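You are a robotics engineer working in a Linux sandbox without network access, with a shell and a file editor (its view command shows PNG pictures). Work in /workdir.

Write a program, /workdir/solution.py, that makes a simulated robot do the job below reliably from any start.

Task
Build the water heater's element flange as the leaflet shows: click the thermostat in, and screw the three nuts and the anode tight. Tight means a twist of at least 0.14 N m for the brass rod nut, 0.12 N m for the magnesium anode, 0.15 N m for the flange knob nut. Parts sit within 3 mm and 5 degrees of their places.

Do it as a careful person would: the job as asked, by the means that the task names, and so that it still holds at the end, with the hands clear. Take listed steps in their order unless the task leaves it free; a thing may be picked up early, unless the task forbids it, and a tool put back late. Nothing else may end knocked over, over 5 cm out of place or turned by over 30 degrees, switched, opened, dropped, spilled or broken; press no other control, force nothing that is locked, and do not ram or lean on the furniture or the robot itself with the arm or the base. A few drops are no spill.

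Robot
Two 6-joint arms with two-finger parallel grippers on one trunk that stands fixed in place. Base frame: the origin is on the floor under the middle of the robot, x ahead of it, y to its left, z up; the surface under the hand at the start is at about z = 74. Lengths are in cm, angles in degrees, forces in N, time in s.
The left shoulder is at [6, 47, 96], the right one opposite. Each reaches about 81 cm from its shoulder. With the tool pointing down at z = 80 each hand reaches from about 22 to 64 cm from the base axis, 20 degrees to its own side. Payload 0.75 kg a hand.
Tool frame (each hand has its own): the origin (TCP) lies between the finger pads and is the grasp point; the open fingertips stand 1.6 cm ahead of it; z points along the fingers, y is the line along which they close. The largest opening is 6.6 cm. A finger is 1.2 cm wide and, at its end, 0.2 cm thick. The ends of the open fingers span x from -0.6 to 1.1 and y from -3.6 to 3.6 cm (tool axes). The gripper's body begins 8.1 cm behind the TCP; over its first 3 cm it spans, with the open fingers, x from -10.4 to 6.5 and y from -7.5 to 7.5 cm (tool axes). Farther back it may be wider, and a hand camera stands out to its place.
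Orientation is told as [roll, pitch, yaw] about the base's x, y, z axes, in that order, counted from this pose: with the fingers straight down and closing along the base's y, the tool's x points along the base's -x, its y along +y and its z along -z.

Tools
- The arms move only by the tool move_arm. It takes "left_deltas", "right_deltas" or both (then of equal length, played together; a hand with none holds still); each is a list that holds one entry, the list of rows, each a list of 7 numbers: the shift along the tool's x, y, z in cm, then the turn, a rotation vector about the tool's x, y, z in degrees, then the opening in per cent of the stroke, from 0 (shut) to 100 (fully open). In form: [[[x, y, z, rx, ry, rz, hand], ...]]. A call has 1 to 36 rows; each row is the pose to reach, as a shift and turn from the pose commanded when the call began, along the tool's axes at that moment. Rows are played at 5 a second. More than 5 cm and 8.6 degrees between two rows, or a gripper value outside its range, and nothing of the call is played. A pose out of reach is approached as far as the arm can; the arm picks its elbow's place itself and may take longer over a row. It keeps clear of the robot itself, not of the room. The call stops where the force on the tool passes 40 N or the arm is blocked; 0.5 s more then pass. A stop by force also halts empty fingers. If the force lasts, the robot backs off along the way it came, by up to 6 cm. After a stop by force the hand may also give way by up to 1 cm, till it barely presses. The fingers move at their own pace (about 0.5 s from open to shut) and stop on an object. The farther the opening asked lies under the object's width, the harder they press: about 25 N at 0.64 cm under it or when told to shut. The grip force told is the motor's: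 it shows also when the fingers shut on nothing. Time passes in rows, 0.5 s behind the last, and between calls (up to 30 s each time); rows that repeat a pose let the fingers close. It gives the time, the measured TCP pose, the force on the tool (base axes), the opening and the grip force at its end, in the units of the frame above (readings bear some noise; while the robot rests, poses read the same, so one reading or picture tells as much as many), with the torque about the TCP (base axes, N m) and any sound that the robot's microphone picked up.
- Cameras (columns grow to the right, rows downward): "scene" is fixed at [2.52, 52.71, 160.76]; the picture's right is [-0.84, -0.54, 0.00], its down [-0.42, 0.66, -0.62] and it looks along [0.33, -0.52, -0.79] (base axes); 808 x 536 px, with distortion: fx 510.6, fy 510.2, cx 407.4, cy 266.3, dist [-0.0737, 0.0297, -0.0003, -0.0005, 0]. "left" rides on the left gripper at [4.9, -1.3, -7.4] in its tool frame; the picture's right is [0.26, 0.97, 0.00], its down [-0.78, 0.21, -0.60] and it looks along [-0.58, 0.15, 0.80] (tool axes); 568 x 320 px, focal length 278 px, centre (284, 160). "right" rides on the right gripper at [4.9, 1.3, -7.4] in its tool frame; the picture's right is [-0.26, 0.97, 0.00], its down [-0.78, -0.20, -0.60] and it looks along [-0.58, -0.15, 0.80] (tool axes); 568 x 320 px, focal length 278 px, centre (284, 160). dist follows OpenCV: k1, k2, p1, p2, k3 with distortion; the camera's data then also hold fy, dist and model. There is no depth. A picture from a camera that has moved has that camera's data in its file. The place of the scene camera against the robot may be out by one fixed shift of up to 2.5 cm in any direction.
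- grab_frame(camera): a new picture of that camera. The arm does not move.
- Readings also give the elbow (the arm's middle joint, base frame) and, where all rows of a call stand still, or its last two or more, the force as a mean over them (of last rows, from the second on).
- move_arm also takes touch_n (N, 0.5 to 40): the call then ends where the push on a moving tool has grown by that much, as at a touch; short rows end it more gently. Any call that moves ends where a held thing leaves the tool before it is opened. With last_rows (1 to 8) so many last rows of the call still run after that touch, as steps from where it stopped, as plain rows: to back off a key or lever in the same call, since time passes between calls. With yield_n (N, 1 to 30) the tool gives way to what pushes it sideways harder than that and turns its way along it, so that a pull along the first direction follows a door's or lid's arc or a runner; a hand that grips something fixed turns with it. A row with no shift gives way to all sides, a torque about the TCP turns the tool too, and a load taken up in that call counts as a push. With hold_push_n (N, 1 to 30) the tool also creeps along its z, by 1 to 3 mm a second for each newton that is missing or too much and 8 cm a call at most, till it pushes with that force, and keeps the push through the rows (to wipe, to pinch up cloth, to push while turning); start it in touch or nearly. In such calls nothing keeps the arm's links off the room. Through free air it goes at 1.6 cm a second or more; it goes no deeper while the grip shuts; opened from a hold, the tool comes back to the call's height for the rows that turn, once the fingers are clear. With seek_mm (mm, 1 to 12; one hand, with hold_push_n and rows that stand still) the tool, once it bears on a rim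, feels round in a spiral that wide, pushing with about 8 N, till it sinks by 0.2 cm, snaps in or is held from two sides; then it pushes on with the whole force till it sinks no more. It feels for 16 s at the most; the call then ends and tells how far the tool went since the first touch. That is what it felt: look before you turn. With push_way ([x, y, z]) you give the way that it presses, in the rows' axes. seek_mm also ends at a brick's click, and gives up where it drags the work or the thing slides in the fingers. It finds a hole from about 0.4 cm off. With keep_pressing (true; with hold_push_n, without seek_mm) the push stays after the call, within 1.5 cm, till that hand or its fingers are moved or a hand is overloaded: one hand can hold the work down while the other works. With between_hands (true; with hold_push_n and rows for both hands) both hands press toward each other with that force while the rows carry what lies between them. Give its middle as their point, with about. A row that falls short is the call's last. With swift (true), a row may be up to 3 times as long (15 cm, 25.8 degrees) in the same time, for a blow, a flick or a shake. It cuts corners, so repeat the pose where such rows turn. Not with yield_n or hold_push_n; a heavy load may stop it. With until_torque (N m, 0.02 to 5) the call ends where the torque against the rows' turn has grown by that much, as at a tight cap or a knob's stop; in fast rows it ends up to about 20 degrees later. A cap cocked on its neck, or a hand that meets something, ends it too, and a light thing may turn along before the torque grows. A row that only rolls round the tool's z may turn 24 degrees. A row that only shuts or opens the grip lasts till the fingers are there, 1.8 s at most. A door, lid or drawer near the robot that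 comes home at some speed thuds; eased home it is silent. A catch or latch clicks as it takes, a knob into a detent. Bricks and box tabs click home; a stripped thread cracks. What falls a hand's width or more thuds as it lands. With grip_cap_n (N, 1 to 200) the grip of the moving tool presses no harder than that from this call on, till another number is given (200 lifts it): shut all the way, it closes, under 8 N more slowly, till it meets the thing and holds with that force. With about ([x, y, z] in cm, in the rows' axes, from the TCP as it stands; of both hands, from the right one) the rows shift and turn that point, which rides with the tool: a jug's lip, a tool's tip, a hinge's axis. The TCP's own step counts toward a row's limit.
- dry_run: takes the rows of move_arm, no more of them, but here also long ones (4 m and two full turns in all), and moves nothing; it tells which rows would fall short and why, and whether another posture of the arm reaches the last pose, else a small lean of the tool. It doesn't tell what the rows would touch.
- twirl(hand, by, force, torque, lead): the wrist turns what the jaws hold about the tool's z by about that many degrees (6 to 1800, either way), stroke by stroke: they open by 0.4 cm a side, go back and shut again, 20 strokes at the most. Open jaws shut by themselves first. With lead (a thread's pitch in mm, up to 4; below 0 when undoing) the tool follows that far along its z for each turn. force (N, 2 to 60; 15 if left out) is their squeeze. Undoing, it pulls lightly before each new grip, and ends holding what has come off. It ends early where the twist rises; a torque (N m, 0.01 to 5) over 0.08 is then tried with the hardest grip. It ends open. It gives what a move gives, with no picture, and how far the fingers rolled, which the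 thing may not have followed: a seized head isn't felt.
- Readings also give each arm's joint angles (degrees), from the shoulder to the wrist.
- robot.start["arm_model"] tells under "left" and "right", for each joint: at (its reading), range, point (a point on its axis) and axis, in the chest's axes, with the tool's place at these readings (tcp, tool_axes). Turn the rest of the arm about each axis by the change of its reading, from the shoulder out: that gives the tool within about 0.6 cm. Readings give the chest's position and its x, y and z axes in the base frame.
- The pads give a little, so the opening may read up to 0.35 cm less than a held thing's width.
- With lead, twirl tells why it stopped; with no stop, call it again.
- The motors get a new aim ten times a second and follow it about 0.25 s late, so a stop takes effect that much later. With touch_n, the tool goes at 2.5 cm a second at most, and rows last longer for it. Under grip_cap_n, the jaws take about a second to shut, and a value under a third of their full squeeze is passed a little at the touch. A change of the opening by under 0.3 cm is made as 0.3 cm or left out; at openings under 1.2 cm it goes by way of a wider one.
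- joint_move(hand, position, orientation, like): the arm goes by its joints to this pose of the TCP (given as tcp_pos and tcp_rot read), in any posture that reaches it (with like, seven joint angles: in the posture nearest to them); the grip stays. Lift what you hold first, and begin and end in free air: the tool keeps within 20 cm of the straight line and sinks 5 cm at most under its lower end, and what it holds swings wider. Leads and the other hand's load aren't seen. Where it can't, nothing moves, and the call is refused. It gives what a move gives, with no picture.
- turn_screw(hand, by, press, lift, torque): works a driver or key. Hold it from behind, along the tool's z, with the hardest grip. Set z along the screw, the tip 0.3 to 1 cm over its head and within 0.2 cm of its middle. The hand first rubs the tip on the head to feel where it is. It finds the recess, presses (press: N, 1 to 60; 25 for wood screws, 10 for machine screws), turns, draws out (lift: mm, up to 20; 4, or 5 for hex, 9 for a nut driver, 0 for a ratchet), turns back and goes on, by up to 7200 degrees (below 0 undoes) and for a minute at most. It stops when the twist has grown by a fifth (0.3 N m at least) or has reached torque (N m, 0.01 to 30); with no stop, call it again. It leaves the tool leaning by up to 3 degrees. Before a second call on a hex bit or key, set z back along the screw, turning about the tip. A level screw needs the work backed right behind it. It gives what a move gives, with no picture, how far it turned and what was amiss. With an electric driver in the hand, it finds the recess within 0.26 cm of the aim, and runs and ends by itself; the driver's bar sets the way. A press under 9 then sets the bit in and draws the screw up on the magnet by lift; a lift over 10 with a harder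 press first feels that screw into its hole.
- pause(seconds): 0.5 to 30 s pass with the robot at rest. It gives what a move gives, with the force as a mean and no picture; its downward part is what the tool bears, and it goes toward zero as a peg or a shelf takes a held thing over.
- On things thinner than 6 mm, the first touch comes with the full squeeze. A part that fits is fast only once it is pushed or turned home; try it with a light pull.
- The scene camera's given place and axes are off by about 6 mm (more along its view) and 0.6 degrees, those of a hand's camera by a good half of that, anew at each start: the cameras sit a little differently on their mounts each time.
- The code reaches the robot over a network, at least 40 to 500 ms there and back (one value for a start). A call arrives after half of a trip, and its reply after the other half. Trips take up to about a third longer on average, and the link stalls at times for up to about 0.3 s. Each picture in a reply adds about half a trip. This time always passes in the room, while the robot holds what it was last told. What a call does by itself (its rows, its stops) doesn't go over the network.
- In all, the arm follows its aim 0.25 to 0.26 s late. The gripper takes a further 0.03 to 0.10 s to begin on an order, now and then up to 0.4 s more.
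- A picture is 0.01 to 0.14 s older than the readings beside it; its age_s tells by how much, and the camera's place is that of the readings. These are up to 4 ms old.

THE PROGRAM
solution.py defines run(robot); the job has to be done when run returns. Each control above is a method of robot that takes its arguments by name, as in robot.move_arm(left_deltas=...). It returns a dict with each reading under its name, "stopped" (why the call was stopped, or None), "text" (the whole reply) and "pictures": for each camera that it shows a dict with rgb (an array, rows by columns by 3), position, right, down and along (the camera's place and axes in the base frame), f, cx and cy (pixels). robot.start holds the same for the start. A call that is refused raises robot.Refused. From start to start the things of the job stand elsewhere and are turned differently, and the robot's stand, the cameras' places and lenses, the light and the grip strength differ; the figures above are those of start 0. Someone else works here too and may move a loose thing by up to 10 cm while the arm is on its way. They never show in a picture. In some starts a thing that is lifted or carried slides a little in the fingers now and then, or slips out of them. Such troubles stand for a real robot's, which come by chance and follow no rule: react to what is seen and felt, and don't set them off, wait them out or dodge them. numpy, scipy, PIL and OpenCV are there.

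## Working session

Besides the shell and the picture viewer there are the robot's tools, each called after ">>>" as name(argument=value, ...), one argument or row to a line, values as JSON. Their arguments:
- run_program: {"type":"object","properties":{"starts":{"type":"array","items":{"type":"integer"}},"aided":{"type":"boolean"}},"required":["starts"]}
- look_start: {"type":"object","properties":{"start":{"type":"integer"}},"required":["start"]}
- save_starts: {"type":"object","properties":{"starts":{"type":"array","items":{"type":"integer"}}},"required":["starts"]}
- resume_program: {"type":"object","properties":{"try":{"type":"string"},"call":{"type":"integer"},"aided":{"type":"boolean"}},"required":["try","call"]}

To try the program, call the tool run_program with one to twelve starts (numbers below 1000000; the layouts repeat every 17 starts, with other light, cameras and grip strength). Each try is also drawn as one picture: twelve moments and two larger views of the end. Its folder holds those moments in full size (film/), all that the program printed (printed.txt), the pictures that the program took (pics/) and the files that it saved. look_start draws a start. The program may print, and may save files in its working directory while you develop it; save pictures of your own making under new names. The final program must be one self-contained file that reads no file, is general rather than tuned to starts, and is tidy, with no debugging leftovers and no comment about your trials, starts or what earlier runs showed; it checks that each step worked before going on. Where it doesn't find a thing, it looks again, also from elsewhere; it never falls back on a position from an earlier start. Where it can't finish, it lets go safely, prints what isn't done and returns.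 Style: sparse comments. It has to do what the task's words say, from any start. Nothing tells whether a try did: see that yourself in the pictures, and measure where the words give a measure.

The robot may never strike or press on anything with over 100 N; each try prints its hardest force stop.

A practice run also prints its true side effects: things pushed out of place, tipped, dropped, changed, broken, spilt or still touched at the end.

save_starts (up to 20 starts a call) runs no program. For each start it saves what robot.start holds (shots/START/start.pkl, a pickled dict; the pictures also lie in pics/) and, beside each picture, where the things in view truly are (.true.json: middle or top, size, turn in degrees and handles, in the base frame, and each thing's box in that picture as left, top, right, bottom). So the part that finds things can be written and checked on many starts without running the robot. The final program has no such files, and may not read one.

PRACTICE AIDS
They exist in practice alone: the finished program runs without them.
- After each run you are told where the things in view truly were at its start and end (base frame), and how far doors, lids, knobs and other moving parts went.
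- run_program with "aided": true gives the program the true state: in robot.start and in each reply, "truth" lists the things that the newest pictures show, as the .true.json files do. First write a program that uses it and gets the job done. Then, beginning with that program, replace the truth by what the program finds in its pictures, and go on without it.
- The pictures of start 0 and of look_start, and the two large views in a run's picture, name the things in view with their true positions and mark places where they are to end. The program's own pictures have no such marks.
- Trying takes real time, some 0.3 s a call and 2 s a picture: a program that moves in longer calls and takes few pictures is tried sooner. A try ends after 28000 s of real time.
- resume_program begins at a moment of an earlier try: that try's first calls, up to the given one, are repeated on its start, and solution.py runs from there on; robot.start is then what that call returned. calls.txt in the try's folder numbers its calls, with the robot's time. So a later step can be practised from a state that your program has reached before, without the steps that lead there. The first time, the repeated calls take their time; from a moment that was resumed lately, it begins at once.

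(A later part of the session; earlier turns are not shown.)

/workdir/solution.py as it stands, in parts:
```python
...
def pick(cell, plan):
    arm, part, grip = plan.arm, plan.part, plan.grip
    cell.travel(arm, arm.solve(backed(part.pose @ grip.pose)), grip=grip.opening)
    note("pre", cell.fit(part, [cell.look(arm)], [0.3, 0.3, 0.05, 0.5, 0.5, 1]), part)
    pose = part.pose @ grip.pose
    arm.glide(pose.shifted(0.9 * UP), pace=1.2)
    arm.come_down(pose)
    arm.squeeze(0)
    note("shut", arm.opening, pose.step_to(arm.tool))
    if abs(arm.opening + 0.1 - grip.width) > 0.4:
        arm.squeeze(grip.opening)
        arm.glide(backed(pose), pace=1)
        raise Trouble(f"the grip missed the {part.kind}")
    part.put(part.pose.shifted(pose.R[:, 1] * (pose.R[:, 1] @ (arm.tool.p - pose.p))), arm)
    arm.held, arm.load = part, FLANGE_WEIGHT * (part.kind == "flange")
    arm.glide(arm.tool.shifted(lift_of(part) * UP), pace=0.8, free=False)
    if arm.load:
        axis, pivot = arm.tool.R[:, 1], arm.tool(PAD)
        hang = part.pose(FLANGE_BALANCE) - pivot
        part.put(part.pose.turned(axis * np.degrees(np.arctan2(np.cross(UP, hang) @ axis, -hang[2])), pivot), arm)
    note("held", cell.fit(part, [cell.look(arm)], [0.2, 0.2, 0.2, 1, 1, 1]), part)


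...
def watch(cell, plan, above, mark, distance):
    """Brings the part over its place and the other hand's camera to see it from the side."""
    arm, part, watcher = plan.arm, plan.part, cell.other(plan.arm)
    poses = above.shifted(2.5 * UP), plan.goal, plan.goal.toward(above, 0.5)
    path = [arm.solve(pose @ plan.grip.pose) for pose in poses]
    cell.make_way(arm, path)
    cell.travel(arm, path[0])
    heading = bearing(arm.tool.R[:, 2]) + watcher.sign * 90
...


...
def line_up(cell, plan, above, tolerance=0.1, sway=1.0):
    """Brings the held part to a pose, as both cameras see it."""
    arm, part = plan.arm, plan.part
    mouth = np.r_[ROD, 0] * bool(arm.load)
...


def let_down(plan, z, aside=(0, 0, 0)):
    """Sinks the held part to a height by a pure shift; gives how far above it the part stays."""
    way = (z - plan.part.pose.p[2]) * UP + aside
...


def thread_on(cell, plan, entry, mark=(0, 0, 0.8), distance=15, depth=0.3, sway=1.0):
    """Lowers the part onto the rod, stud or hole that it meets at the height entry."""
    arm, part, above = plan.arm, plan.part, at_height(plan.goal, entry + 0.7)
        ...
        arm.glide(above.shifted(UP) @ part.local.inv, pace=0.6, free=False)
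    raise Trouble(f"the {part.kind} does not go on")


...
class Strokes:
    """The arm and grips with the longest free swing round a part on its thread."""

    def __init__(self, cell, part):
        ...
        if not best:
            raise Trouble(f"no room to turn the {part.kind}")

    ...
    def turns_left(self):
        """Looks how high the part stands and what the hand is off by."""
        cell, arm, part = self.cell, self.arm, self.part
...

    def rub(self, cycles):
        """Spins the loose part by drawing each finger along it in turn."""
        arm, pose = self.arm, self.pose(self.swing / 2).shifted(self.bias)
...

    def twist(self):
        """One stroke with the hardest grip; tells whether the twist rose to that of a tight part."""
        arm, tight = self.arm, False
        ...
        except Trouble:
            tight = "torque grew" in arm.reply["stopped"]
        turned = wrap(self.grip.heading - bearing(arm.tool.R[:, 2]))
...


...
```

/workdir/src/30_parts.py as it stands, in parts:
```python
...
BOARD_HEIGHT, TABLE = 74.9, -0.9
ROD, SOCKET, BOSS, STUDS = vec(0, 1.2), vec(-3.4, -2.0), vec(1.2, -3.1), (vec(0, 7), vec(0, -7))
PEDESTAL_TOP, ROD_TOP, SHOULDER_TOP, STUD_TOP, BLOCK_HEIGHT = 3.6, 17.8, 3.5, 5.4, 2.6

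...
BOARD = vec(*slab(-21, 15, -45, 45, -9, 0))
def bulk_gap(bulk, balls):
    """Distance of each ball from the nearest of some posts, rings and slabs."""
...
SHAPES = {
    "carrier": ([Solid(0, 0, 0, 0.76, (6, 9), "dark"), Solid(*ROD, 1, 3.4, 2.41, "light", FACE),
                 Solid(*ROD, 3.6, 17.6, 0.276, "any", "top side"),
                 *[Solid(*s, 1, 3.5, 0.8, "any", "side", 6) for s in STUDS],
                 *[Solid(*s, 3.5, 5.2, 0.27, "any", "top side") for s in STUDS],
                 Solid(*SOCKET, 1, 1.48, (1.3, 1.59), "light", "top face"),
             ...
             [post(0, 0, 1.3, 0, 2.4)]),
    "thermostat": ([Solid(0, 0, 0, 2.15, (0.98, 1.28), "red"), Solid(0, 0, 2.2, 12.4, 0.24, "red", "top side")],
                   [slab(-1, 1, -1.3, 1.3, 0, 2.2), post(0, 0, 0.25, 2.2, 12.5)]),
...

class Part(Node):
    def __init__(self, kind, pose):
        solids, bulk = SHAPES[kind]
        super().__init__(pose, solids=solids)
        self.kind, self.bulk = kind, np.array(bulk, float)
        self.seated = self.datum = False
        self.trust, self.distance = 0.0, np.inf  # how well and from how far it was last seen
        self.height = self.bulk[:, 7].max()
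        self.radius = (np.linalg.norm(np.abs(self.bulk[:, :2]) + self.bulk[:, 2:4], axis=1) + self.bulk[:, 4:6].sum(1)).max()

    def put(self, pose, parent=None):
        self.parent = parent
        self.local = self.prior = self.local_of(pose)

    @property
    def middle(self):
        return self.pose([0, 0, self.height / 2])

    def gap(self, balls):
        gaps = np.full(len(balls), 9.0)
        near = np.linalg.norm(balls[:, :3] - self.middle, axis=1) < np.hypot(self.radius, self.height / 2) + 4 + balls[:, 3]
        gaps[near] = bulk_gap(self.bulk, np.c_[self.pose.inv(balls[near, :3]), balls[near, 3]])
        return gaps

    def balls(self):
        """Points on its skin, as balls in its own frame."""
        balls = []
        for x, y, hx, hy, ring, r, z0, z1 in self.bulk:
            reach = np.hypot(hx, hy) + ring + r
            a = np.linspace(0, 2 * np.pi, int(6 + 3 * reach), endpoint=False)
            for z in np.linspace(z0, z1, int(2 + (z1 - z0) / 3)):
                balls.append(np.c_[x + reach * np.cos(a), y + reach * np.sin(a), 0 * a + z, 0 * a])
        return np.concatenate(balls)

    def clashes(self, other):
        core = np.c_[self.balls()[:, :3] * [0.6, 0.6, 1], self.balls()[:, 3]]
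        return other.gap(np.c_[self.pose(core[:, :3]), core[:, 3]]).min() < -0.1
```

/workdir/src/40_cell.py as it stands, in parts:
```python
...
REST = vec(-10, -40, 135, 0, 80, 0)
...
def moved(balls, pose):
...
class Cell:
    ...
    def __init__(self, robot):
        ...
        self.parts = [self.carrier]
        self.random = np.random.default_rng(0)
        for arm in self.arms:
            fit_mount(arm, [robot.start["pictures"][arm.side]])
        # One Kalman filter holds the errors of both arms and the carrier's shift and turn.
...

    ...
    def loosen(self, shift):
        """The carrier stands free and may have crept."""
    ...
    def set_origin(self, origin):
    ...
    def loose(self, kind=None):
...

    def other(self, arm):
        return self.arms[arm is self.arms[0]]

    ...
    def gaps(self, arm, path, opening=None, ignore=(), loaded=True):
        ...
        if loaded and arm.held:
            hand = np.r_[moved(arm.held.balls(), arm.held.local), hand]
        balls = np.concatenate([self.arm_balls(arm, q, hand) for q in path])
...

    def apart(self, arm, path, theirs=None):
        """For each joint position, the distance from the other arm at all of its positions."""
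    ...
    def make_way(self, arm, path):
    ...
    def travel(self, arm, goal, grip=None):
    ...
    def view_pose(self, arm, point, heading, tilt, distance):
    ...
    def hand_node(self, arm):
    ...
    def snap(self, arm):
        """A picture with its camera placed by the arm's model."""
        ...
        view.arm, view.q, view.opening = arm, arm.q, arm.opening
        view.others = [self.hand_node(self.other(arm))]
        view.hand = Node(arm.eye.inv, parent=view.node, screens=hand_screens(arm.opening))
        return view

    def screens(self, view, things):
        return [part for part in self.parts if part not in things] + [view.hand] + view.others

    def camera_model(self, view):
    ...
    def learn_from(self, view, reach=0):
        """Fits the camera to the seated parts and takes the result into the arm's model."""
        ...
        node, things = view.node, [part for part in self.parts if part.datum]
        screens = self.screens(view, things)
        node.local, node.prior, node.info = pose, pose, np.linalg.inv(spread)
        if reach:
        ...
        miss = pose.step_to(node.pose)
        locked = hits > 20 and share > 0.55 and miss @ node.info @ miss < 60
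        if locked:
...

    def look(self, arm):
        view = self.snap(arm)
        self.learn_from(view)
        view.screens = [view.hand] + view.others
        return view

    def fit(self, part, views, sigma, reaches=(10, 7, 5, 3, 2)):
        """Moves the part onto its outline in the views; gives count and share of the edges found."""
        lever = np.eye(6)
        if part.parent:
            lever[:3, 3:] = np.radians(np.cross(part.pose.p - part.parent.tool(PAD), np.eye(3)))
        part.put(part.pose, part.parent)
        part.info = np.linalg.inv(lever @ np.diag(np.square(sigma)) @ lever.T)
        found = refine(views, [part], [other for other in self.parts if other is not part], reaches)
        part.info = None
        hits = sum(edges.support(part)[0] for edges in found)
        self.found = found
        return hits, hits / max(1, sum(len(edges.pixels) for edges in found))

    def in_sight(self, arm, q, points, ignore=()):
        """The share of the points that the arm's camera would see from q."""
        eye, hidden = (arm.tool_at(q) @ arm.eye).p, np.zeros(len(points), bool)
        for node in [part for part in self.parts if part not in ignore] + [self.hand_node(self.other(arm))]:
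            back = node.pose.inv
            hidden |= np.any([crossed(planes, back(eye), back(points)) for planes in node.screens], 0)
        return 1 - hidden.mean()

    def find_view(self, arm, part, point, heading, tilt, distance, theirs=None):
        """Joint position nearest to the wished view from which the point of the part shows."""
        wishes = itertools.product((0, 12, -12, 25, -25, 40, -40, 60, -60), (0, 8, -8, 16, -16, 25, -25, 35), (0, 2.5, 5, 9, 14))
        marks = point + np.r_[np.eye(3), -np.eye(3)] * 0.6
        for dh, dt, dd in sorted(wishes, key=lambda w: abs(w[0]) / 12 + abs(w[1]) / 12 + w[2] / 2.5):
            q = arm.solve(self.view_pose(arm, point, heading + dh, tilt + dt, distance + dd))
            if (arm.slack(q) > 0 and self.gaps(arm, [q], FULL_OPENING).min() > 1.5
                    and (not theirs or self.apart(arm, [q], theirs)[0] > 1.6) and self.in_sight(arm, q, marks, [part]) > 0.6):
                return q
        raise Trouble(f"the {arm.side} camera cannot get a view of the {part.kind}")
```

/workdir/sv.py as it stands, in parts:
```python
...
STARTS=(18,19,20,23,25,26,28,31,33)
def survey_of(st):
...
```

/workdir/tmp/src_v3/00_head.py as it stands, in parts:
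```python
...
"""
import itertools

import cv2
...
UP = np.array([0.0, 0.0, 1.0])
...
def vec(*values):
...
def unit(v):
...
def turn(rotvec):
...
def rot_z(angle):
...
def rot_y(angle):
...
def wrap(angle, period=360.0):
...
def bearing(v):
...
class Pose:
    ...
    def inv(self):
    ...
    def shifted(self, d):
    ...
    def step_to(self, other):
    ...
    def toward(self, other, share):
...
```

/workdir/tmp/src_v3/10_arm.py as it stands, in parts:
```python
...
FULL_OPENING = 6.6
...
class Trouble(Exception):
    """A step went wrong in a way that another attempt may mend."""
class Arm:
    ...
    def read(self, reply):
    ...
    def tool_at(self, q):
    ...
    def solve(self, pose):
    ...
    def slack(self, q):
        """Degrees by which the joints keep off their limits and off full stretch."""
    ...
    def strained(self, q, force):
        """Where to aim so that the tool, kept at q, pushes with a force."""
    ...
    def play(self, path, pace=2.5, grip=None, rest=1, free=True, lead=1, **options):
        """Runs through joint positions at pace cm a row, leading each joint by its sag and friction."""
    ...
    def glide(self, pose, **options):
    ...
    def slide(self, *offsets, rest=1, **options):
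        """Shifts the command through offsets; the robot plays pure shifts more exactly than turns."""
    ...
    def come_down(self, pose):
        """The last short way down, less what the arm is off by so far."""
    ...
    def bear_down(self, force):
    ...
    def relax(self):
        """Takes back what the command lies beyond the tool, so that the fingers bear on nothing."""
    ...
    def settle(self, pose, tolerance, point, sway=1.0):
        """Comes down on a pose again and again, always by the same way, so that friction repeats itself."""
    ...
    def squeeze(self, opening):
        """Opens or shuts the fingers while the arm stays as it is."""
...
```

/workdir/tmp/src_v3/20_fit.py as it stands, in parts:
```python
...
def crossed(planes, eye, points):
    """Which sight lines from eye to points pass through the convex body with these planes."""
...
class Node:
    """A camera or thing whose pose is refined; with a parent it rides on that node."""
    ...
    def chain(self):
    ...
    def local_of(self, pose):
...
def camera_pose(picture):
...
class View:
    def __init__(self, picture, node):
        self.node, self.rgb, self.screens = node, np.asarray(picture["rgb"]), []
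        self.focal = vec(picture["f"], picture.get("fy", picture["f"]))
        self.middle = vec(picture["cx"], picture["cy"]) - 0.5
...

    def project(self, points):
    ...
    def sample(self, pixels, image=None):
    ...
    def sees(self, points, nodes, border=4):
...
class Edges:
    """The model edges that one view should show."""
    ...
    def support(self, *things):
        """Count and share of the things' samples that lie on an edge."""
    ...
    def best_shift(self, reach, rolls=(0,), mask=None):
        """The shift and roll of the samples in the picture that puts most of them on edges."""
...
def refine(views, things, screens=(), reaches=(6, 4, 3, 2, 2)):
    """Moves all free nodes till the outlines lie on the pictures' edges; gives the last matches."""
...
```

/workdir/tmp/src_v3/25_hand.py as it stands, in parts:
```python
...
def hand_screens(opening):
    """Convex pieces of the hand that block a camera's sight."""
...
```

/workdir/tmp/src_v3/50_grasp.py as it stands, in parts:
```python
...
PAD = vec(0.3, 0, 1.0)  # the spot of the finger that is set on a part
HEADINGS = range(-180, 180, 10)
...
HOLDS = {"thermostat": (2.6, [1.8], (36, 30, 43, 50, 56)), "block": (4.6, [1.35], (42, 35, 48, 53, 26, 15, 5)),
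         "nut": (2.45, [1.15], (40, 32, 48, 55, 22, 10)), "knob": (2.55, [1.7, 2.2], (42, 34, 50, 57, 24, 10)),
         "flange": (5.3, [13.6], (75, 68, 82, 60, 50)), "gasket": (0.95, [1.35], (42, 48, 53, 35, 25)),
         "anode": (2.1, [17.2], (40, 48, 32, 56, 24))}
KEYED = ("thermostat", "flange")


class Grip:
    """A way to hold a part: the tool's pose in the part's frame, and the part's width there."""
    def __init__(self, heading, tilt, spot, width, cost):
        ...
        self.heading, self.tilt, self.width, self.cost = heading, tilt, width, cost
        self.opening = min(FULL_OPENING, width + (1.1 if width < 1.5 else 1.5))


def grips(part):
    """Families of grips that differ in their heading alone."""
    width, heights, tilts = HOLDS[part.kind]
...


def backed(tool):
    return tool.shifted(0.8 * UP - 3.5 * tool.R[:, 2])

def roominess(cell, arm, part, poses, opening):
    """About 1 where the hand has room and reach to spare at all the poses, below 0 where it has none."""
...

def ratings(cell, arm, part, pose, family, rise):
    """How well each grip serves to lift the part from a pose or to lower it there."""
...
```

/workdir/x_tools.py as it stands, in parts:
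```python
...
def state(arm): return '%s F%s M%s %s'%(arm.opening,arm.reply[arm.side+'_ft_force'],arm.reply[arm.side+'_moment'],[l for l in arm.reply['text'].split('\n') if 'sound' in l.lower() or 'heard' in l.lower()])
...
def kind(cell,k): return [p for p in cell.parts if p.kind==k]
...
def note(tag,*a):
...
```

```bash
cd /workdir && cat > src/45_find.py <<'E'


# ---------------------------------------------------------------- finding the parts

# For each kind: its colour, and the height and radii of the disc or ring in which that colour shows.
LOOKS = {"flange": ("blue", 0.3, 0, 8.1), "thermostat": ("red", 1.5, 0, 1.2), "gasket": ("dark", 0.8, 4.7, 5.6),
         "block": ("light", 2.5, 0.5, 2.0), "knob": ("red", 1.3, 0, 1.25), "nut": ("brass", 0.8, 0, 1.2),
         "anode": ("wood", 2.8, 0, 2.2)}
HOLDERS = {"anode": "cup", "thermostat": "tray"}
MESH = 0.4
GRID = np.stack(np.meshgrid(np.arange(-32, 28, MESH), np.arange(-60, 60, MESH), [0.0]), -1)[:, :, 0]
# Views for the right hand, mirrored for the left: the point to look at, heading, tilt and distance.
CARRIER_VIEWS = (((0, 0, 3), 45, 5, 38), ((0, 0, 5), 5, 20, 30), ((0, 0, 6), 90, 15, 30), ((0, 0, 8), 45, 45, 22),
                 ((0, 0, 3), 30, 20, 20), ((-6, 0, 0), 140, 0, 32))
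LOOKOUTS = (((-15, -22, 0), 100, -15, 40), ((0, -26, 0), 20, -12, 40), ((-18, -5, 0), 80, -20, 36), ((10, -12, 0), 45, -5, 36),
            ((-10, -42, 0), 30, -25, 38), ((12, -38, 0), 10, -15, 36))


def ramp(values, zero, one):
    return np.clip((values - zero) / (one - zero), 0, 1)


def ground_at(points):
    return np.where((np.abs(points[..., :2] - BOARD[:2]) < BOARD[2:4]).all(-1), 0.0, TABLE)


def colours(view, seen):
    """How well each pixel has each of the parts' colours, judged against the board's."""
    logs = np.log(cv2.GaussianBlur(view.rgb.astype(np.float32), (0, 0), 0.6) + 8)
    board = view.sample(view.project(GRID), logs)[seen & (ground_at(GRID) == 0)]
    r, light, b = np.moveaxis(logs - np.median(board, 0), -1, 0)
    red, blue = r - light, b - light
    return {"red": ramp(red, 0.28, 0.45) * ramp(blue, -0.45, -0.3), "brass": ramp(blue, -0.3, -0.45) * ramp(red, 0.55, 0.4),
            "blue": ramp(blue - red, 0.35, 0.5), "dark": ramp(light, -0.45, -0.7) * ramp(red, 0.3, 0.15),
            "wood": ramp(red - blue, 0.1, 0.22) * ramp(light, -0.05, -0.3) * ramp(red - blue, 0.75, 0.55),
            "light": np.clip(light, -0.3, 0.6) * 3 + np.clip(blue - red, -0.3, 0.2) * 2}


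def contrast(view, colour, level, seen, inside, around):
    """For each place on the grid, how much more of the colour there is inside a stencil than around it."""
    plan = view.sample(view.project(GRID + (ground_at(GRID) + level)[..., None] * UP), colour) * seen
    means, covers = [], []
    for stencil in (inside, around):
        weights = (stencil / stencil.sum()).astype(np.float32)
        covers.append(cv2.filter2D(seen.astype(np.float32), -1, weights))
        means.append(cv2.filter2D(plan, -1, weights) / np.maximum(covers[-1], 0.3))
    return (means[0] - means[1]) * (np.minimum(*covers) > 0.5)


def stencil_grid(reach):
    steps = np.arange(-int(reach / MESH), int(reach / MESH) + 1) * MESH
    return np.meshgrid(steps, steps)


def spots(view, colour, seen, level, r0, r1):
    """Places where a disc or ring of the colour stands out, the plainest first."""
    r = np.hypot(*stencil_grid(r1 + 1.7))
    score = contrast(view, colour, level, seen, (r >= r0) & (r <= r1), (r < r0 - 0.5) | (np.abs(r - r1 - 1.1) < 0.6))
    peaks = (score > 0.2) & (score == cv2.dilate(score, np.ones((int(2 * r1 / MESH) | 1,) * 2)))
    return GRID[peaks][np.argsort(-score[peaks])][:10]


def resting(part, place, R):
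    """The pose in which the part rests on the board or the table with its middle over a place."""
    pose = Pose(place - R @ [0, 0, part.height / 2], R)
    skin = pose(part.skin)
    return pose.shifted((ground_at(skin) - skin[:, 2]).max() * UP)


def attitudes(part, place):
    """Poses in which the part may be found: upright, leaning off the board's edge, or fallen over."""
    yaws = {"flange": range(0, 360, 15), "thermostat": part.pose.yaw + np.arange(-75, 91, 15)}.get(part.kind, [0])
    turns, beyond = [rot_z(yaw) for yaw in yaws], np.abs(place[:2] - BOARD[:2]) - BOARD[2:4]
    if part.kind in ("block", "gasket") and abs(beyond.max()) < part.radius:
        outward = np.sign(place - [*BOARD[:2], 0]) * np.eye(3)[beyond.argmax()]
        turns += [turn(np.cross(UP, outward) * lean) for lean in vec(0.6, 1, 1.4) * np.degrees(-0.8 * TABLE / part.radius)]
    if part.kind in ("block", "knob", "nut"):
        turns += [rot_z(yaw) @ rot_y(90) for yaw in range(0, 180 if part.kind == "block" else 360, 15)]
        turns += [rot_y(180)] * (part.kind != "block")
    return [resting(part, place, R) for R in turns]


def locate(cell, part, views, poses, spread):
    """Puts the part at the best of these poses, each shifted by up to spread; gives the share of its edges found."""
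    view, things, eye, starts, ends = views[0], cell.with_riders(part), views[0].node.pose.p, [], []
    for pose in poses:
        part.put(pose)
        edges, middle = Edges(view, things, cell.besides(things), 5.0), part.middle
        distance = np.linalg.norm(middle - eye)
        shift, _, score = edges.best_shift(max(3, spread * view.focal[0] / distance))
        ray = view.ray(view.project(middle) + shift)
        distance = (middle - eye)[2] / ray[2] if ray[2] < -0.45 else distance
        starts.append((score + 0.1 * (pose.lean < 2), pose.shifted(eye + distance * ray - middle)))
    for _, pose in sorted(starts, key=lambda start: -start[0])[:6]:
        part.put(pose)
        sigma = [0.3, 0.3, 0.25, 4, 4, 1] if 2 < pose.lean < 60 else [0.3, 0.3, 0.12, 0.5, 0.5, 7]
        hits, share = cell.fit(part, views, sigma, (5, 3, 2, 2))
        ends.append((share * hits / (hits + 4), part.pose))
    share, pose = max(ends, key=lambda end: end[0] + 0.04 * (end[1].lean < 2))
    part.put(pose)
    return share


def open_ground(cell, view):
    screens = view.screens + [cell.platform] + [part for part in cell.parts if part.seated]
    seen = view.sees((GRID + UP).reshape(-1, 3), screens).reshape(GRID.shape[:2])
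    return seen if (seen & (ground_at(GRID) == 0)).sum() > 150 else None


def take_stock(cell, view):
    """Enters the loose parts that a view shows, in place of what was noted there before; gives those parts."""
    seen, shown = open_ground(cell, view), []
    if seen is None:
        return shown
    maps, rank = colours(view, seen), list(LOOKS).index
    for kind, (colour, *disc) in LOOKS.items():
        for place in spots(view, maps[colour], seen, *disc):
            part, before = Part(kind, Pose(place)), cell.parts
            rivals = [other for other in before if other.kind not in HOLDERS.values() and part.clashes(other)]
            if any(other in shown or other not in cell.loose() or rank(other.kind) < rank(kind) for other in rivals):
                continue
            twin = next((other for other in rivals if other.kind == kind), None)
            cell.parts = cell.besides([thing for other in rivals for thing in cell.with_riders(other)]) + [part]
            if kind in HOLDERS and not any(other.kind == HOLDERS[kind] for other in cell.parts):
                cell.parts.append(Part(HOLDERS[kind], Pose(), part))
            part.put(twin.pose if twin else part.pose)
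            part.trust = locate(cell, part, [view], attitudes(part, place), 0.6 + 0.1 * part.radius)
            part.distance = np.linalg.norm(part.middle - view.node.pose.p)
            if part.trust < 0.5:
                cell.parts = before
            elif twin and twin.distance < part.distance - 8 and np.linalg.norm(twin.middle - part.middle) < 1.5:
                cell.parts = before
                shown.append(twin)
            else:
                shown.append(part)
    for part in cell.loose():
        things, (_, level, r0, _) = cell.with_riders(part), LOOKS[part.kind]
        in_view = view.sees(part.pose(part.skin), view.screens + [cell.platform] + cell.besides(things), 25).all()
        if part not in shown and in_view and view.arm and np.linalg.norm(part.middle - view.node.pose.p) < 45:
            pose = part.pose
            if locate(cell, part, [view], [pose], 1.5) < 0.35:
                cell.parts = cell.besides(things)
            part.put(pose)
    return shown


def find_carrier(cell, view):
    """The carrier's pose as a view shows it, or None."""
    cell.parts, best = [], (0, None)
    seen, (x, y) = open_ground(cell, view), stencil_grid(13)
    if seen is not None:
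        maps, r = colours(view, seen), np.hypot(x - ROD[0], y - ROD[1])
        pedestal = np.clip(contrast(view, maps["light"], PEDESTAL_TOP, seen, r < 2.2, np.abs(r - 4) < 0.6), 0, 1)
        for yaw in range(-20, 21, 5):
            u, v, _ = np.moveaxis(np.stack([x, y, 0 * x], -1) @ rot_z(yaw), -1, 0)
            beyond = np.maximum(np.abs(u) - 6, np.abs(v) - 9)
            score = pedestal * contrast(view, maps["dark"], 0.6, seen, (beyond < 0) & (r > 3), np.abs(beyond - 1.2) < 0.8)
            if score.max() > best[0]:
                best = (score.max(), Pose(GRID.reshape(-1, 3)[score.argmax()], rot_z(yaw)))
    carrier = Part("carrier", Pose())
    found = best[0] > 0.2 and locate(cell, carrier, [view], [best[1]], 1.0) > 0.45
    cell.parts = [cell.carrier]
    return Pose(carrier.pose.p * [1, 1, 0], rot_z(carrier.pose.yaw)) if found else None


def tour(cell, views):
    """Takes each hand's camera to those of the views that it can reach."""
    for arm in cell.arms:
        for point, heading, tilt, distance in views:
            q = arm.solve(cell.view_pose(arm, vec(1, arm.sign, 1) * point, arm.sign * heading, tilt, distance))
            if arm.slack(q) > 0 and cell.gaps(arm, [q]).min() > 2:
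                cell.travel(arm, q, grip=FULL_OPENING)
                yield cell.snap(arm)
        cell.travel(arm, REST)


def overview(cell):
    for arm in cell.arms:
        cell.travel(arm, REST)
    picture = cell.robot.grab_frame(camera="scene")["pictures"]["scene"]
    view = View(picture, Node(cell.scene_fix @ cell.origin.inv @ camera_pose(picture)))
    view.screens = [cell.hand_node(arm) for arm in cell.arms]
    return view


def survey(cell):
    """Finds the carrier, sets the arms' models right on it and notes where the parts are."""
    for arm in cell.arms:
        arm.glide(arm.tool.shifted(UP * max(0.1, 30 - arm.tool.p[2])))
    for view in itertools.chain([overview(cell)], tour(cell, [((x, -4, 0), 45, -10, 46) for x in (0, -8)])):
        pose = find_carrier(cell, view)
        if pose:
            break
    else:
        raise Trouble("the carrier was not found")
    view.node.local = pose.inv @ view.node.pose
    cell.set_origin(cell.origin @ pose)
    if not view.arm:
        take_stock(cell, view)
    locks = []
    for view in tour(cell, CARRIER_VIEWS):
        if cell.learn_from(view, 12 if view.arm in locks else 60):
            locks.append(view.arm)
            take_stock(cell, view)
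    if min(map(locks.count, cell.arms)) < 2:
        raise Trouble("the hand cameras do not make out the carrier")


def search(cell, kind):
    """Looks for a part from above, then from one lookout after another."""
    take_stock(cell, overview(cell))
    views = tour(cell, LOOKOUTS)
    while not cell.loose(kind):
        view = next(views, None)
        if view is None:
            raise Trouble(f"no {kind} was found")
        cell.learn_from(view)
        take_stock(cell, view)


def inspect(cell, kind, goal):
    """Looks closely at the loose part of a kind that lies best, and at what stands round it."""
    for _ in range(5):
        if not cell.loose(kind):
            search(cell, kind)
        part = min(cell.loose(kind), key=lambda p: np.linalg.norm(p.middle - goal.p) + 40 * cell.mishaps_near(p))
        arm, place = cell.arms[int(part.middle[1] < 0)], part.middle
        heading, distance = bearing(place - arm.stand.p), 16 + 1.6 * max(part.radius, part.height / 2)
        cell.travel(arm, cell.find_view(arm, part, part.pose, place, heading, 0, distance), grip=FULL_OPENING)
        part.distance = np.inf
        for found in take_stock(cell, cell.look(arm)):
            if found.kind == kind and np.linalg.norm(found.middle - place) < 3:
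                return found
        cell.parts = cell.besides(cell.with_riders(part))
    raise Trouble(f"no {kind} was found")
E
python - <<'E'
p='/workdir/src/30_parts.py'; s=open(p).read()
i=s.index('class Part(Node):')
s=s[:i]+'''class Part(Node):
    def __init__(self, kind, pose, parent=None):
        solids, bulk = SHAPES[kind]
        super().__init__(pose, parent=parent, solids=solids)
        self.kind, self.bulk = kind, np.array(bulk, float)
        self.seated = self.datum = False
        self.trust, self.distance = 0.0, np.inf  # how well and from how far it was last seen
        self.height = self.bulk[:, 7].max()
        self.radius = (np.linalg.norm(np.abs(self.bulk[:, :2]) + self.bulk[:, 2:4], axis=1) + self.bulk[:, 4:6].sum(1)).max()
        rings = []
        for x, y, hx, hy, ring, r, z0, z1 in self.bulk:
            reach = np.hypot(hx, hy) + ring + r
            a = np.linspace(0, 2 * np.pi, int(6 + 3 * reach), endpoint=False)
            for z in np.linspace(z0, z1, int(2 + (z1 - z0) / 3)):
                rings.append(np.c_[x + reach * np.cos(a), y + reach * np.sin(a), 0 * a + z])
        self.skin = np.concatenate(rings)

    def put(self, pose, parent=None):
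        self.parent = parent
        self.local = self.prior = self.local_of(pose)

    @property
    def middle(self):
        return self.pose([0, 0, self.height / 2])

    def balls(self, pose, girth=1.0):
        return np.c_[pose(self.skin * [girth, girth, 1]), np.zeros(len(self.skin))]

    def gap(self, balls):
        gaps = np.full(len(balls), 9.0)
        near = np.linalg.norm(balls[:, :3] - self.middle, axis=1) < np.hypot(self.radius, self.height / 2) + 4 + balls[:, 3]
        gaps[near] = bulk_gap(self.bulk, np.c_[self.pose.inv(balls[near, :3]), balls[near, 3]])
        return gaps

    def clashes(self, other):
        same = self.kind == other.kind and np.linalg.norm(self.middle - other.middle) < self.radius
        return same or other.gap(self.balls(self.pose.shifted(0.3 * UP), 0.6)).min() < -0.1
'''
open(p,'w').write(s)
p='/workdir/src/20_fit.py'; s=open(p).read()
s=s.replace('''        self.node, self.rgb, self.screens = node, np.asarray(picture["rgb"]), []
''','''        self.node, self.rgb, self.screens, self.arm = node, np.asarray(picture["rgb"]), [], None
''')
open(p,'w').write(s)
p='/workdir/src/40_cell.py'; s=open(p).read()
s=s.replace('''        self.random = np.random.default_rng(0)
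''','''        self.mishaps, self.scene_fix = [], Pose()
''')
s=s.replace('''    def other(self, arm):''','''    def with_riders(self, part):
        return [part] + [other for other in self.parts if other.parent is part]

    def besides(self, things):
        return [part for part in self.parts if part not in things]

    def mishaps_near(self, part):
        return sum(np.linalg.norm(place - part.middle) < 3 for place in self.mishaps)

    def other(self, arm):''')
s=s.replace("np.r_[moved(arm.held.balls(), arm.held.local), hand]","np.r_[arm.held.balls(arm.held.local), hand]")
s=s.replace('''        view.others = [self.hand_node(self.other(arm))]
        view.hand = Node(arm.eye.inv, parent=view.node, screens=hand_screens(arm.opening))
        return view

    def screens(self, view, things):
        return [part for part in self.parts if part not in things] + [view.hand] + view.others
''','''        view.screens = [Node(arm.eye.inv, parent=view.node, screens=hand_screens(arm.opening)), self.hand_node(self.other(arm))]
        return view
''')
s=s.replace("        screens = self.screens(view, things)\n","        screens = self.besides(things)\n")
s=s.replace("locked = hits > 20 and share > 0.55","locked = hits > (60 if reach else 20) and share > 0.55")
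s=s.replace('''        self.learn_from(view)
        view.screens = [view.hand] + view.others
        return view
''','''        if not self.learn_from(view):
            self.learn_from(view, 12)
        return view
''')
i=s.index('    def fit(self, part'); s=s[:i]+'''    def fit(self, part, views, sigma, reaches=(10, 7, 5, 3, 2)):
        """Moves the part onto its outline in the views; gives count and share of the edges found."""
        lever, things = np.eye(6), self.with_riders(part)
        if part.parent:
            lever[:3, 3:] = np.radians(np.cross(part.pose.p - part.parent.tool(PAD), np.eye(3)))
        part.put(part.pose, part.parent)
        part.info = np.linalg.inv(lever @ np.diag(np.square(sigma)) @ lever.T)
        found = refine(views, things, self.besides(things), reaches)
        part.info = None
        hits = sum(edges.support(*things)[0] for edges in found)
        self.found = found
        return hits, hits / max(1, sum(len(edges.pixels) for edges in found))

    def in_sight(self, arm, q, points, ignore):
        """The share of the points that the arm's camera would see from q."""
        eye, hidden = (arm.tool_at(q) @ arm.eye).p, np.zeros(len(points), bool)
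        for node in self.besides(ignore) + [self.platform, self.hand_node(self.other(arm))]:
            back = node.pose.inv
            hidden |= np.any([crossed(planes, back(eye), back(points)) for planes in node.screens], 0)
        return 1 - hidden.mean()

    def find_view(self, arm, part, pose, point, heading, tilt, distance, theirs=None):
        """Joint position near the wished view of a point from which the part, at a pose, shows well."""
        skin, best = pose(part.skin), (np.inf, None)
        reach = np.linalg.norm(skin - point, axis=1)
        marks = skin[reach <= max(np.median(reach), 7)]
        wishes = itertools.product((0, 12, -12, 25, -25, 40, -40, 60, -60), (0, 8, -8, 16, -16, 25, -25, 35, -35), (0, 2.5, 5, 9, 14))
        for cost, dh, dt, dd in sorted((abs(dh) / 12 + abs(dt) / 12 + dd / 2.5, dh, dt, dd) for dh, dt, dd in wishes):
            q = arm.solve(self.view_pose(arm, point, heading + dh, tilt + dt, distance + dd))
            if cost < best[0] and arm.slack(q) > 0 and self.gaps(arm, [q], FULL_OPENING).min() > 1.5:
                cost += 12 * (1 - self.in_sight(arm, q, marks, self.with_riders(part)))
                if cost < best[0] and (not theirs or self.apart(arm, [q], theirs)[0] > 1.6):
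                    best = cost, q
        if best[1] is None:
            raise Trouble(f"the {arm.side} camera cannot get a view of the {part.kind}")
        return best[1]
'''
open(p,'w').write(s)

p='/workdir/src/50_grasp.py'; s=open(p).read()
s=s.replace('"flange": (5.3, [13.6], (75, 68, 82, 60, 50))','"flange": (5.3, [13.6], (75, 68, 82, 60, 50, 35, 20, 5))')
i=s.index('def grips(part):'); j=s.index('def backed(tool):')
s=s[:i]+'''@functools.lru_cache
def grips(kind):
    """Families of grips that differ in their heading alone."""
    width, heights, tilts = HOLDS[kind]
    axis, asides = ROD if kind == "flange" else vec(0, 0), (5.12, -5.12) if kind == "gasket" else (0,)
    headings, widths = ((0, 90, 180, -90), (2.6, 2, 2.6, 2)) if kind == "thermostat" else (HEADINGS, [width] * 36)
    holds = [(height, tilt, 0.06 * i + 0.03 * j) for i, height in enumerate(heights) for j, tilt in enumerate(tilts)]
    if kind in ROLLERS:
        holds += [(ROLLERS[kind], tilt, 0.25) for tilt in (70, 90, 110, 135)]
    skew = 0.12 * np.abs(np.sin(np.radians(headings))) * (kind == "flange")
    return [[Grip(h, tilt, rot_z(h) @ [0, aside, height] + [*axis, 0], w, cost + extra) for h, w, extra in zip(headings, widths, skew)]
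            for height, tilt, cost in holds for aside in asides]


'''+s[j:]
s=s.replace('KEYED = ("thermostat", "flange")\n','KEYED = ("thermostat", "flange")\nROLLERS = {"block": 1.3, "knob": 1.3, "nut": 0.85}  # what may lie on its side, with the middle of its rim\n')
i=s.index('def ratings(')
s=s[:i]+'''class Access:
    """How well each grip serves to lift a part by rise from a pose, or to lower it there."""

    def __init__(self, cell, part, pose, rise=None):
        self.cell, self.part, self.pose, self.known = cell, part, pose, {}
        self.rise = rise or (6.5 if part.kind == "anode" else 3.0)

    def rate(self, arm, grip):
        tool = self.pose @ grip.pose
        poses = [backed(tool), tool, tool.shifted(self.rise / 2 * UP), tool.shifted(self.rise * UP)]
        return roominess(self.cell, arm, self.part, poses, grip.opening) - grip.cost

    def ratings(self, arm, family):
        if (arm, family[0]) not in self.known:
            self.known[arm, family[0]] = vec(*[self.rate(arm, grip) for grip in family])
        return self.known[arm, family[0]]


class Plan:
    """The best arm and grip to carry a part from one pose to another."""

    def __init__(self, start, end, least=0.0):
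        self.score, self.part, self.start, self.arm = least, start.part, start, None
        for arm, family in itertools.product(start.cell.arms, grips(self.part.kind)):
            if 1 - family[0].cost <= self.score or any(access.ratings(arm, family).max() <= self.score
                                                       for access in sorted((start, end), key=lambda a: -len(a.known))):
                continue
            takes, puts = start.ratings(arm, family), end.ratings(arm, family)
            i = j = np.minimum(takes, puts).argmax()
            if self.part.kind not in KEYED:
                i, j = takes.argmax(), puts.argmax()
            if min(takes[i], puts[j]) > self.score:
                self.score, self.arm, self.grip = min(takes[i], puts[j]), arm, family[i]
                self.goal = end.pose @ Pose(R=rot_z(family[j].heading - family[i].heading))


def free_places(cell, part, goal):
    """Places on the board with room round them, those that lie best between the part and its goal first."""
    others, places, chosen = cell.besides([part]), [], []
    for x, y in itertools.product(np.arange(-18 + part.radius, 13 - part.radius, 2), np.arange(-36, 37, 2)):
        balls = part.balls(Pose([x, y, 0]))
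        room = min(other.gap(balls).min() for other in others)
        if room > 1.5 and not any(Part(part.kind, Pose([x, y, 0])).clashes(other) for other in others):
            detour = np.hypot(x - part.middle[0], y - part.middle[1]) + 1.5 * np.hypot(x - goal.p[0], y - goal.p[1])
            places.append((detour + x - 4 * min(room, 5), x, y))
    for _, x, y in sorted(places):
        if all(np.hypot(x - u, y - v) > 5 for u, v, _ in chosen):
            chosen.append(vec(x, y, 0))
    return chosen[:12]


def stopover(cell, start, end, least):
    """A move to a place on the board from which the part has a better way to its goal, or None."""
    part, best = start.part, None
    turns = [rot_z(yaw) for yaw in range(0, 360, 30)]
    turns = turns if part.kind in KEYED else turns[:1] + [R @ rot_y(90) for R in turns] * (part.pose.lean > 60)
    for place in free_places(cell, part, end.pose):
        for R in turns:
            middle = Access(cell, part, resting(part, place, R))
            first = Plan(start, middle, least)
            second = first.arm and Plan(middle, end, least)
            if second and second.arm:
                best, least = first, min(first.score, second.score)
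        if least > 0.55:
            break
    return best
'''
open(p,'w').write(s)
p='/workdir/src/00_head.py'; s=open(p).read()
s=s.replace("import itertools\n","import functools\nimport itertools\n")
open(p,'w').write(s)
E
cat > src/60_steps.py <<'E'


# ---------------------------------------------------------------- handling parts

FLANGE_WEIGHT, FLANGE_BALANCE = 6.5, vec(0, 0.35, 3)


def at_height(pose, z):
    return pose.shifted((z - pose.p[2]) * UP)


def track(cell, part, views):
    """Follows the held part, which may have slid in the fingers; gives the share of its edges found."""
    start, tool, ends = part.pose, part.parent.tool, []
    sway = 3 if part.kind in ("flange", "anode", "gasket") else 0.3
    twists = [start @ Pose().turned(yaw * UP, np.r_[ROD, 0]) for yaw in (-12, -6, 6, 12) if part.kind == "flange"]
    slides = [start.turned(tool.R[:, 1] * angle, tool(PAD)).shifted(tool.R @ [x, 0, z])
              for angle in (0, 10, -10) for x, z in ((0, 0), (0.6, 0), (-0.6, 0), (0, 0.6), (0, -0.6))]
    for k, pose in enumerate([start] + twists + slides):
        slid = k > len(twists)
        part.put(pose, part.parent)
        hits, share = cell.fit(part, views, [0.2, 0.2, 0.25] + ([5, 5, 2.5] if slid else [sway, sway, 2.5]))
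        ends.append((share - 0.08 * slid, part.pose))
        if k == len(twists) and max(end[0] for end in ends) > 0.6:
            break
    share, pose = max(ends, key=lambda end: end[0])
    part.put(pose, part.parent)
    return share


def pick(cell, plan):
    arm, part, grip = plan.arm, plan.part, plan.grip
    note("plan", part.kind, round(plan.score, 2), plan.arm.side, plan.grip.heading, plan.grip.tilt, plan.goal.yaw + plan.grip.heading, plan.goal.p)
    cell.mishaps.append(part.middle)
    cell.travel(arm, arm.solve(backed(part.pose @ grip.pose)), grip=grip.opening)
    noted = part.pose
    share = locate(cell, part, [cell.look(arm)], [noted], 0.8)
    note("pre", share, part)
    if share < 0.35:
        part.put(noted)
        raise Trouble(f"the {part.kind} is not where it was")
    pose = part.pose @ grip.pose
    arm.glide(pose.shifted(0.9 * UP), pace=1.2)
    arm.come_down(pose)
    arm.squeeze(0)
    note("shut", arm.opening, pose.step_to(arm.tool))
    if not grip.holds(arm):
        arm.squeeze(grip.opening)
        raise Trouble(f"the grip missed the {part.kind}")
    for holder in cell.with_riders(part)[1:]:
        seat(holder, holder.pose)
    part.put(part.pose.shifted(pose.R[:, 1] * (pose.R[:, 1] @ (arm.tool.p - pose.p))), arm)
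    arm.held, arm.load, cell.plan = part, FLANGE_WEIGHT * (part.kind == "flange"), plan
    arm.glide(arm.tool.shifted(plan.start.rise * UP), pace=0.8, free=False)
    if arm.load:
        axis, pivot = arm.tool.R[:, 1], arm.tool(PAD)
        hang = part.pose(FLANGE_BALANCE) - pivot
        part.put(part.pose.turned(axis * np.degrees(np.arctan2(np.cross(UP, hang) @ axis, -hang[2])), pivot), arm)
    note("held", track(cell, part, [cell.look(arm)]), part)
    cell.mishaps.pop()


def let_go(arm):
    arm.held.put(arm.held.pose)
    arm.held.distance = np.inf
    arm.held, arm.load = None, 0.0


def release(plan):
    arm = plan.arm
    let_go(arm)
    arm.relax()
    arm.squeeze(plan.grip.opening)
    arm.glide(backed(arm.tool), pace=0.8, free=False)


def set_down(cell, plan, goal):
    arm, part = plan.arm, plan.part
    cell.travel(arm, arm.solve(goal.shifted(plan.start.rise * UP) @ plan.grip.pose))
    note("carried", track(cell, part, [cell.look(arm)]), part)
    arm.glide(goal.shifted(0.9 * UP) @ part.local.inv, pace=1.2)
    arm.come_down(goal.shifted(-0.15 * UP) @ part.local.inv)
    release(plan)
    part.put(goal)


def fetch(cell, kind, goal, entry):
    """Takes a part in a grip that serves at its goal, setting it down on the way if none does."""
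    for stopovers in range(4):
        part = inspect(cell, kind, goal)
        note("seen", part.trust, part, part.pose.p)
        start, end = Access(cell, part, part.pose), Access(cell, part, goal, entry + 3.2 - goal.p[2])
        plan = Plan(start, end, 0.1)
        if plan.score < 0.4 and stopovers < 2 and kind != "anode":
            move = stopover(cell, start, end, plan.score + 0.15 * bool(plan.arm))
            if move:
                pick(cell, move)
                set_down(cell, move, move.goal)
                continue
        if not plan.arm:
            cell.mishaps.append(part.middle)
            break
        pick(cell, plan)
        return plan
    raise Trouble(f"no grip for the {kind}")


def watch(cell, plan, above, mark, distance):
    """Brings the part over its place and the other hand's camera to see it from the side."""
    arm, part, watcher = plan.arm, plan.part, cell.other(plan.arm)
    poses = above.shifted(2.5 * UP), plan.goal, plan.goal.toward(above, 0.5)
    path = [arm.solve(pose @ plan.grip.pose) for pose in poses]
    cell.make_way(arm, path)
    cell.travel(arm, path[0])
    heading = bearing(arm.tool.R[:, 2]) + watcher.sign * 90
    cell.travel(watcher, cell.find_view(watcher, part, above, above(mark), heading, 25, distance, path), grip=FULL_OPENING)


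def recheck(cell, plan, tag="check"):
    share = track(cell, plan.part, [cell.look(arm) for arm in cell.arms])
    note(tag, share, plan.part, plan.goal.step_to(plan.part.pose))
    if share < 0.3 or not plan.grip.holds(plan.arm):
        raise Trouble(f"the {plan.part.kind} does not sit right in the fingers")


def line_up(cell, plan, above, tolerance=0.1, sway=1.0):
    """Brings the held part to a pose, as both cameras see it."""
    arm, part = plan.arm, plan.part
    mouth = np.r_[ROD, 0] * bool(arm.load)
    recheck(cell, plan, "over")
    for attempt in range(4):
        # The flange swings about the line between the pads, which no turn of the hand can mend.
        swing = arm.tool.R[:, 1] * (above.step_to(part.pose)[3:] @ arm.tool.R[:, 1]) * bool(arm.load)
        arm.settle(above.turned(swing, above(mouth)) @ part.local.inv, 0.7 * tolerance, part.local(mouth), sway)
        recheck(cell, plan, "align")
        miss, skew = (part.pose(mouth) - above(mouth))[:2], above.step_to(part.pose)[3:] - swing
        if np.linalg.norm(miss) < tolerance * (1 + attempt / 2) and np.abs(skew).max() < 1.5:
            break


def let_down(plan, z, aside=(0, 0, 0)):
    """Sinks the held part to a height by a pure shift; gives how far above it the part stays."""
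    way = (z - plan.part.pose.p[2]) * UP + aside
    plan.arm.slide(*np.linspace(0 * way, way, int(abs(way[2]) / 0.35) + 2)[1:])
    return plan.part.pose.p[2] - z


def withstands_pull(arm):
    before = arm.tool
    arm.glide(before.shifted(1.3 * UP), pace=0.5, free=False)
    note("pull", before.step_to(arm.tool), state(arm))
    return arm.tool.p[2] - before.p[2] < 0.55


def thread_on(cell, plan, entry, mark=(0, 0, 0.8), distance=15, depth=0.3, sway=1.0):
    """Lowers the part onto the rod, stud or hole that it meets at the height entry."""
    arm, part, above = plan.arm, plan.part, at_height(plan.goal, entry + 0.7)
    watch(cell, plan, above, mark, distance)
    for aside in ((0, 0), (0, 0), (0.13, 0), (-0.07, 0.12), (-0.07, -0.12), (0, 0)):
        line_up(cell, plan, above.shifted([*aside, 0]), sway=sway)
        let_down(plan, entry - 0.7)
        note("plain", plan.goal.step_to(part.pose), state(arm))
        if part.kind != "block":
            arm.bear_down(3)
        recheck(cell, plan)
        sunk = part.pose.p[2] < entry - depth and np.linalg.norm((part.pose.p - plan.goal.p)[:2]) < 0.5
        if part.kind in THREADS and (part.kind == "anode" or not sunk):
            sunk = withstands_pull(arm)
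        if sunk:
            return
        arm.glide(above.shifted(UP) @ part.local.inv, pace=0.6, free=False)
    raise Trouble(f"the {part.kind} does not go on")


def lower(plan, z, yaw=0.0):
    """Runs the held part along its guide to a height; gives how far above it the part stays."""
    arm, part = plan.arm, plan.part
    goal = plan.goal.turned(yaw * UP, np.r_[ROD, 0])
    heights = np.linspace(part.pose.p[2], z, int(abs(part.pose.p[2] - z) / 0.7) + 2)[1:]
    arm.play([arm.solve(at_height(goal, h) @ part.local.inv) for h in heights], pace=1, free=False)
    note("lower", z, yaw, plan.goal.step_to(part.pose), state(arm))
    return part.pose.p[2] - z


def seat(part, pose):
    part.put(pose)
    part.seated = True


def in_place(cell, part, goal, arms):
    """Whether the cameras show the part at its goal; the part is left where they show it."""
    part.put(goal)
    hits, share = cell.fit(part, [cell.look(arm) for arm in arms], [0.15, 0.15, 0.3, 1, 1, 2])
    note("placed", (hits, share), part, goal.step_to(part.pose))
    return hits > 10 and share > 0.45 and np.linalg.norm(part.pose.p - goal.p) < 0.4 and part.pose.lean < 4


def confirm(cell, plan, goal):
    if not in_place(cell, plan.part, goal, cell.arms):
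        raise Trouble(f"the {plan.part.kind} is not in its place")


def click_thermostat(cell, plan):
    arm = plan.arm
    arm.heard = ""
    thread_on(cell, plan, SOCKET_TOP, depth=0.15)
    for force in (10, 15, 20, 25, 30):
        if "snap" not in arm.heard:
            arm.bear_down(force)
            note("click", force, plan.goal.step_to(plan.part.pose), arm.heard, state(arm))
    if "snap" not in arm.heard:
        raise Trouble("the thermostat did not click")
    release(plan)
    seat(plan.part, plan.goal)


def stack_block(cell, plan):
    thread_on(cell, plan, ROD_TOP)
    if lower(plan, plan.goal.p[2] - 0.3) > 0.5:
        plan.arm.bear_down(4)
    release(plan)
    confirm(cell, plan, plan.goal)
    seat(plan.part, plan.goal)


def fit_flange(cell, plan):
    arm, part, axis = plan.arm, plan.part, np.r_[ROD, 0]
    watch(cell, plan, at_height(plan.goal, 19.5), (0, 0, -2), 28)
    line_up(cell, plan, at_height(plan.goal, 18.8), 0.15)
    plumb = (axis - part.pose(axis + 13.6 * UP)) * [1, 1, 0]
    let_down(plan, 16.0)
    let_down(plan, 14.4, plumb)
    # It has to pass the top block, the thermostat's stem, the studs and their shoulders in turn.
    for z in (14.2, 11.7, 6.3, 4.1, 3.0):
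        recheck(cell, plan, "stage")
        for k, yaw in enumerate((0, 2.5, -2.5, 0, 5, -5, 0)):
            if lower(plan, z, yaw) < 0.75:
                break
            if k % 3 == 2:
                lower(plan, part.pose.p[2] + 1.5)
                recheck(cell, plan, "again")
        else:
            raise Trouble("the flange does not go down")
    release(plan)
    confirm(cell, plan, plan.goal)
    seat(part, Pose([*part.pose.p[:2], SHOULDER_TOP], rot_z(part.pose.yaw)))
    part.datum = True


def fit_gasket(cell, plan):
    arm, part, wide = plan.arm, plan.part, plan.goal.shifted([-0.34, -0.2, 0])
    watch(cell, plan, at_height(wide, 20), (0, 0, -5), 28)
    line_up(cell, plan, at_height(wide, 20), 0.25)
    arm.glide(at_height(wide, 7) @ part.local.inv, pace=1.2, free=False)
    line_up(cell, plan, at_height(plan.goal, 5.4), 0.1, 0.2)
    let_down(plan, 4.2)
    recheck(cell, plan)
    release(plan)
    in_place(cell, part, at_height(plan.goal, GASKET_SEAT), cell.arms)
    seat(part, at_height(plan.goal, GASKET_SEAT))


# ---------------------------------------------------------------- turning parts on their threads

# For each kind: the heights where it meets its thread, is caught by it and is home, the pitch, and the force to rub it with.
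THREADS = {"nut": (ROD_TOP, 17.3, 16.65, 0.1, 3.2), "knob": (STUD_TOP, 4.7, 3.85, 0.125, 3.0), "anode": (5.8, 5.55, 4.8, 0.125, 2.5)}
TIGHT = 0.22


class Strokes:
    """The arm and grips with the longest free swing round a part on its thread."""

    def __init__(self, cell, part):
        self.cell, self.part, self.bias, best = cell, part, np.zeros(3), 0
        self.caught, self.home, self.pitch, self.force = THREADS[part.kind][1:]
        for arm, family in itertools.product(cell.arms, grips(part.kind)):
            run = []
            for grip in family * (family[0].tilt < 60):
                poses = [Pose([*part.pose.p[:2], z]) @ grip.pose for z in (self.home, self.caught)]
                room = roominess(cell, arm, part, poses, grip.opening)
                run = run + [(grip, room)] if room > 0.35 else []
                score = min(len(run), 8) * np.mean([room for _, room in run[-8:]] or [0]) - 8 * grip.cost
                if len(run) > 2 and score > best:
                    best, self.arm, self.grip, self.swing = score, arm, grip, 10 * (len(run[-8:]) - 1)
        if not best:
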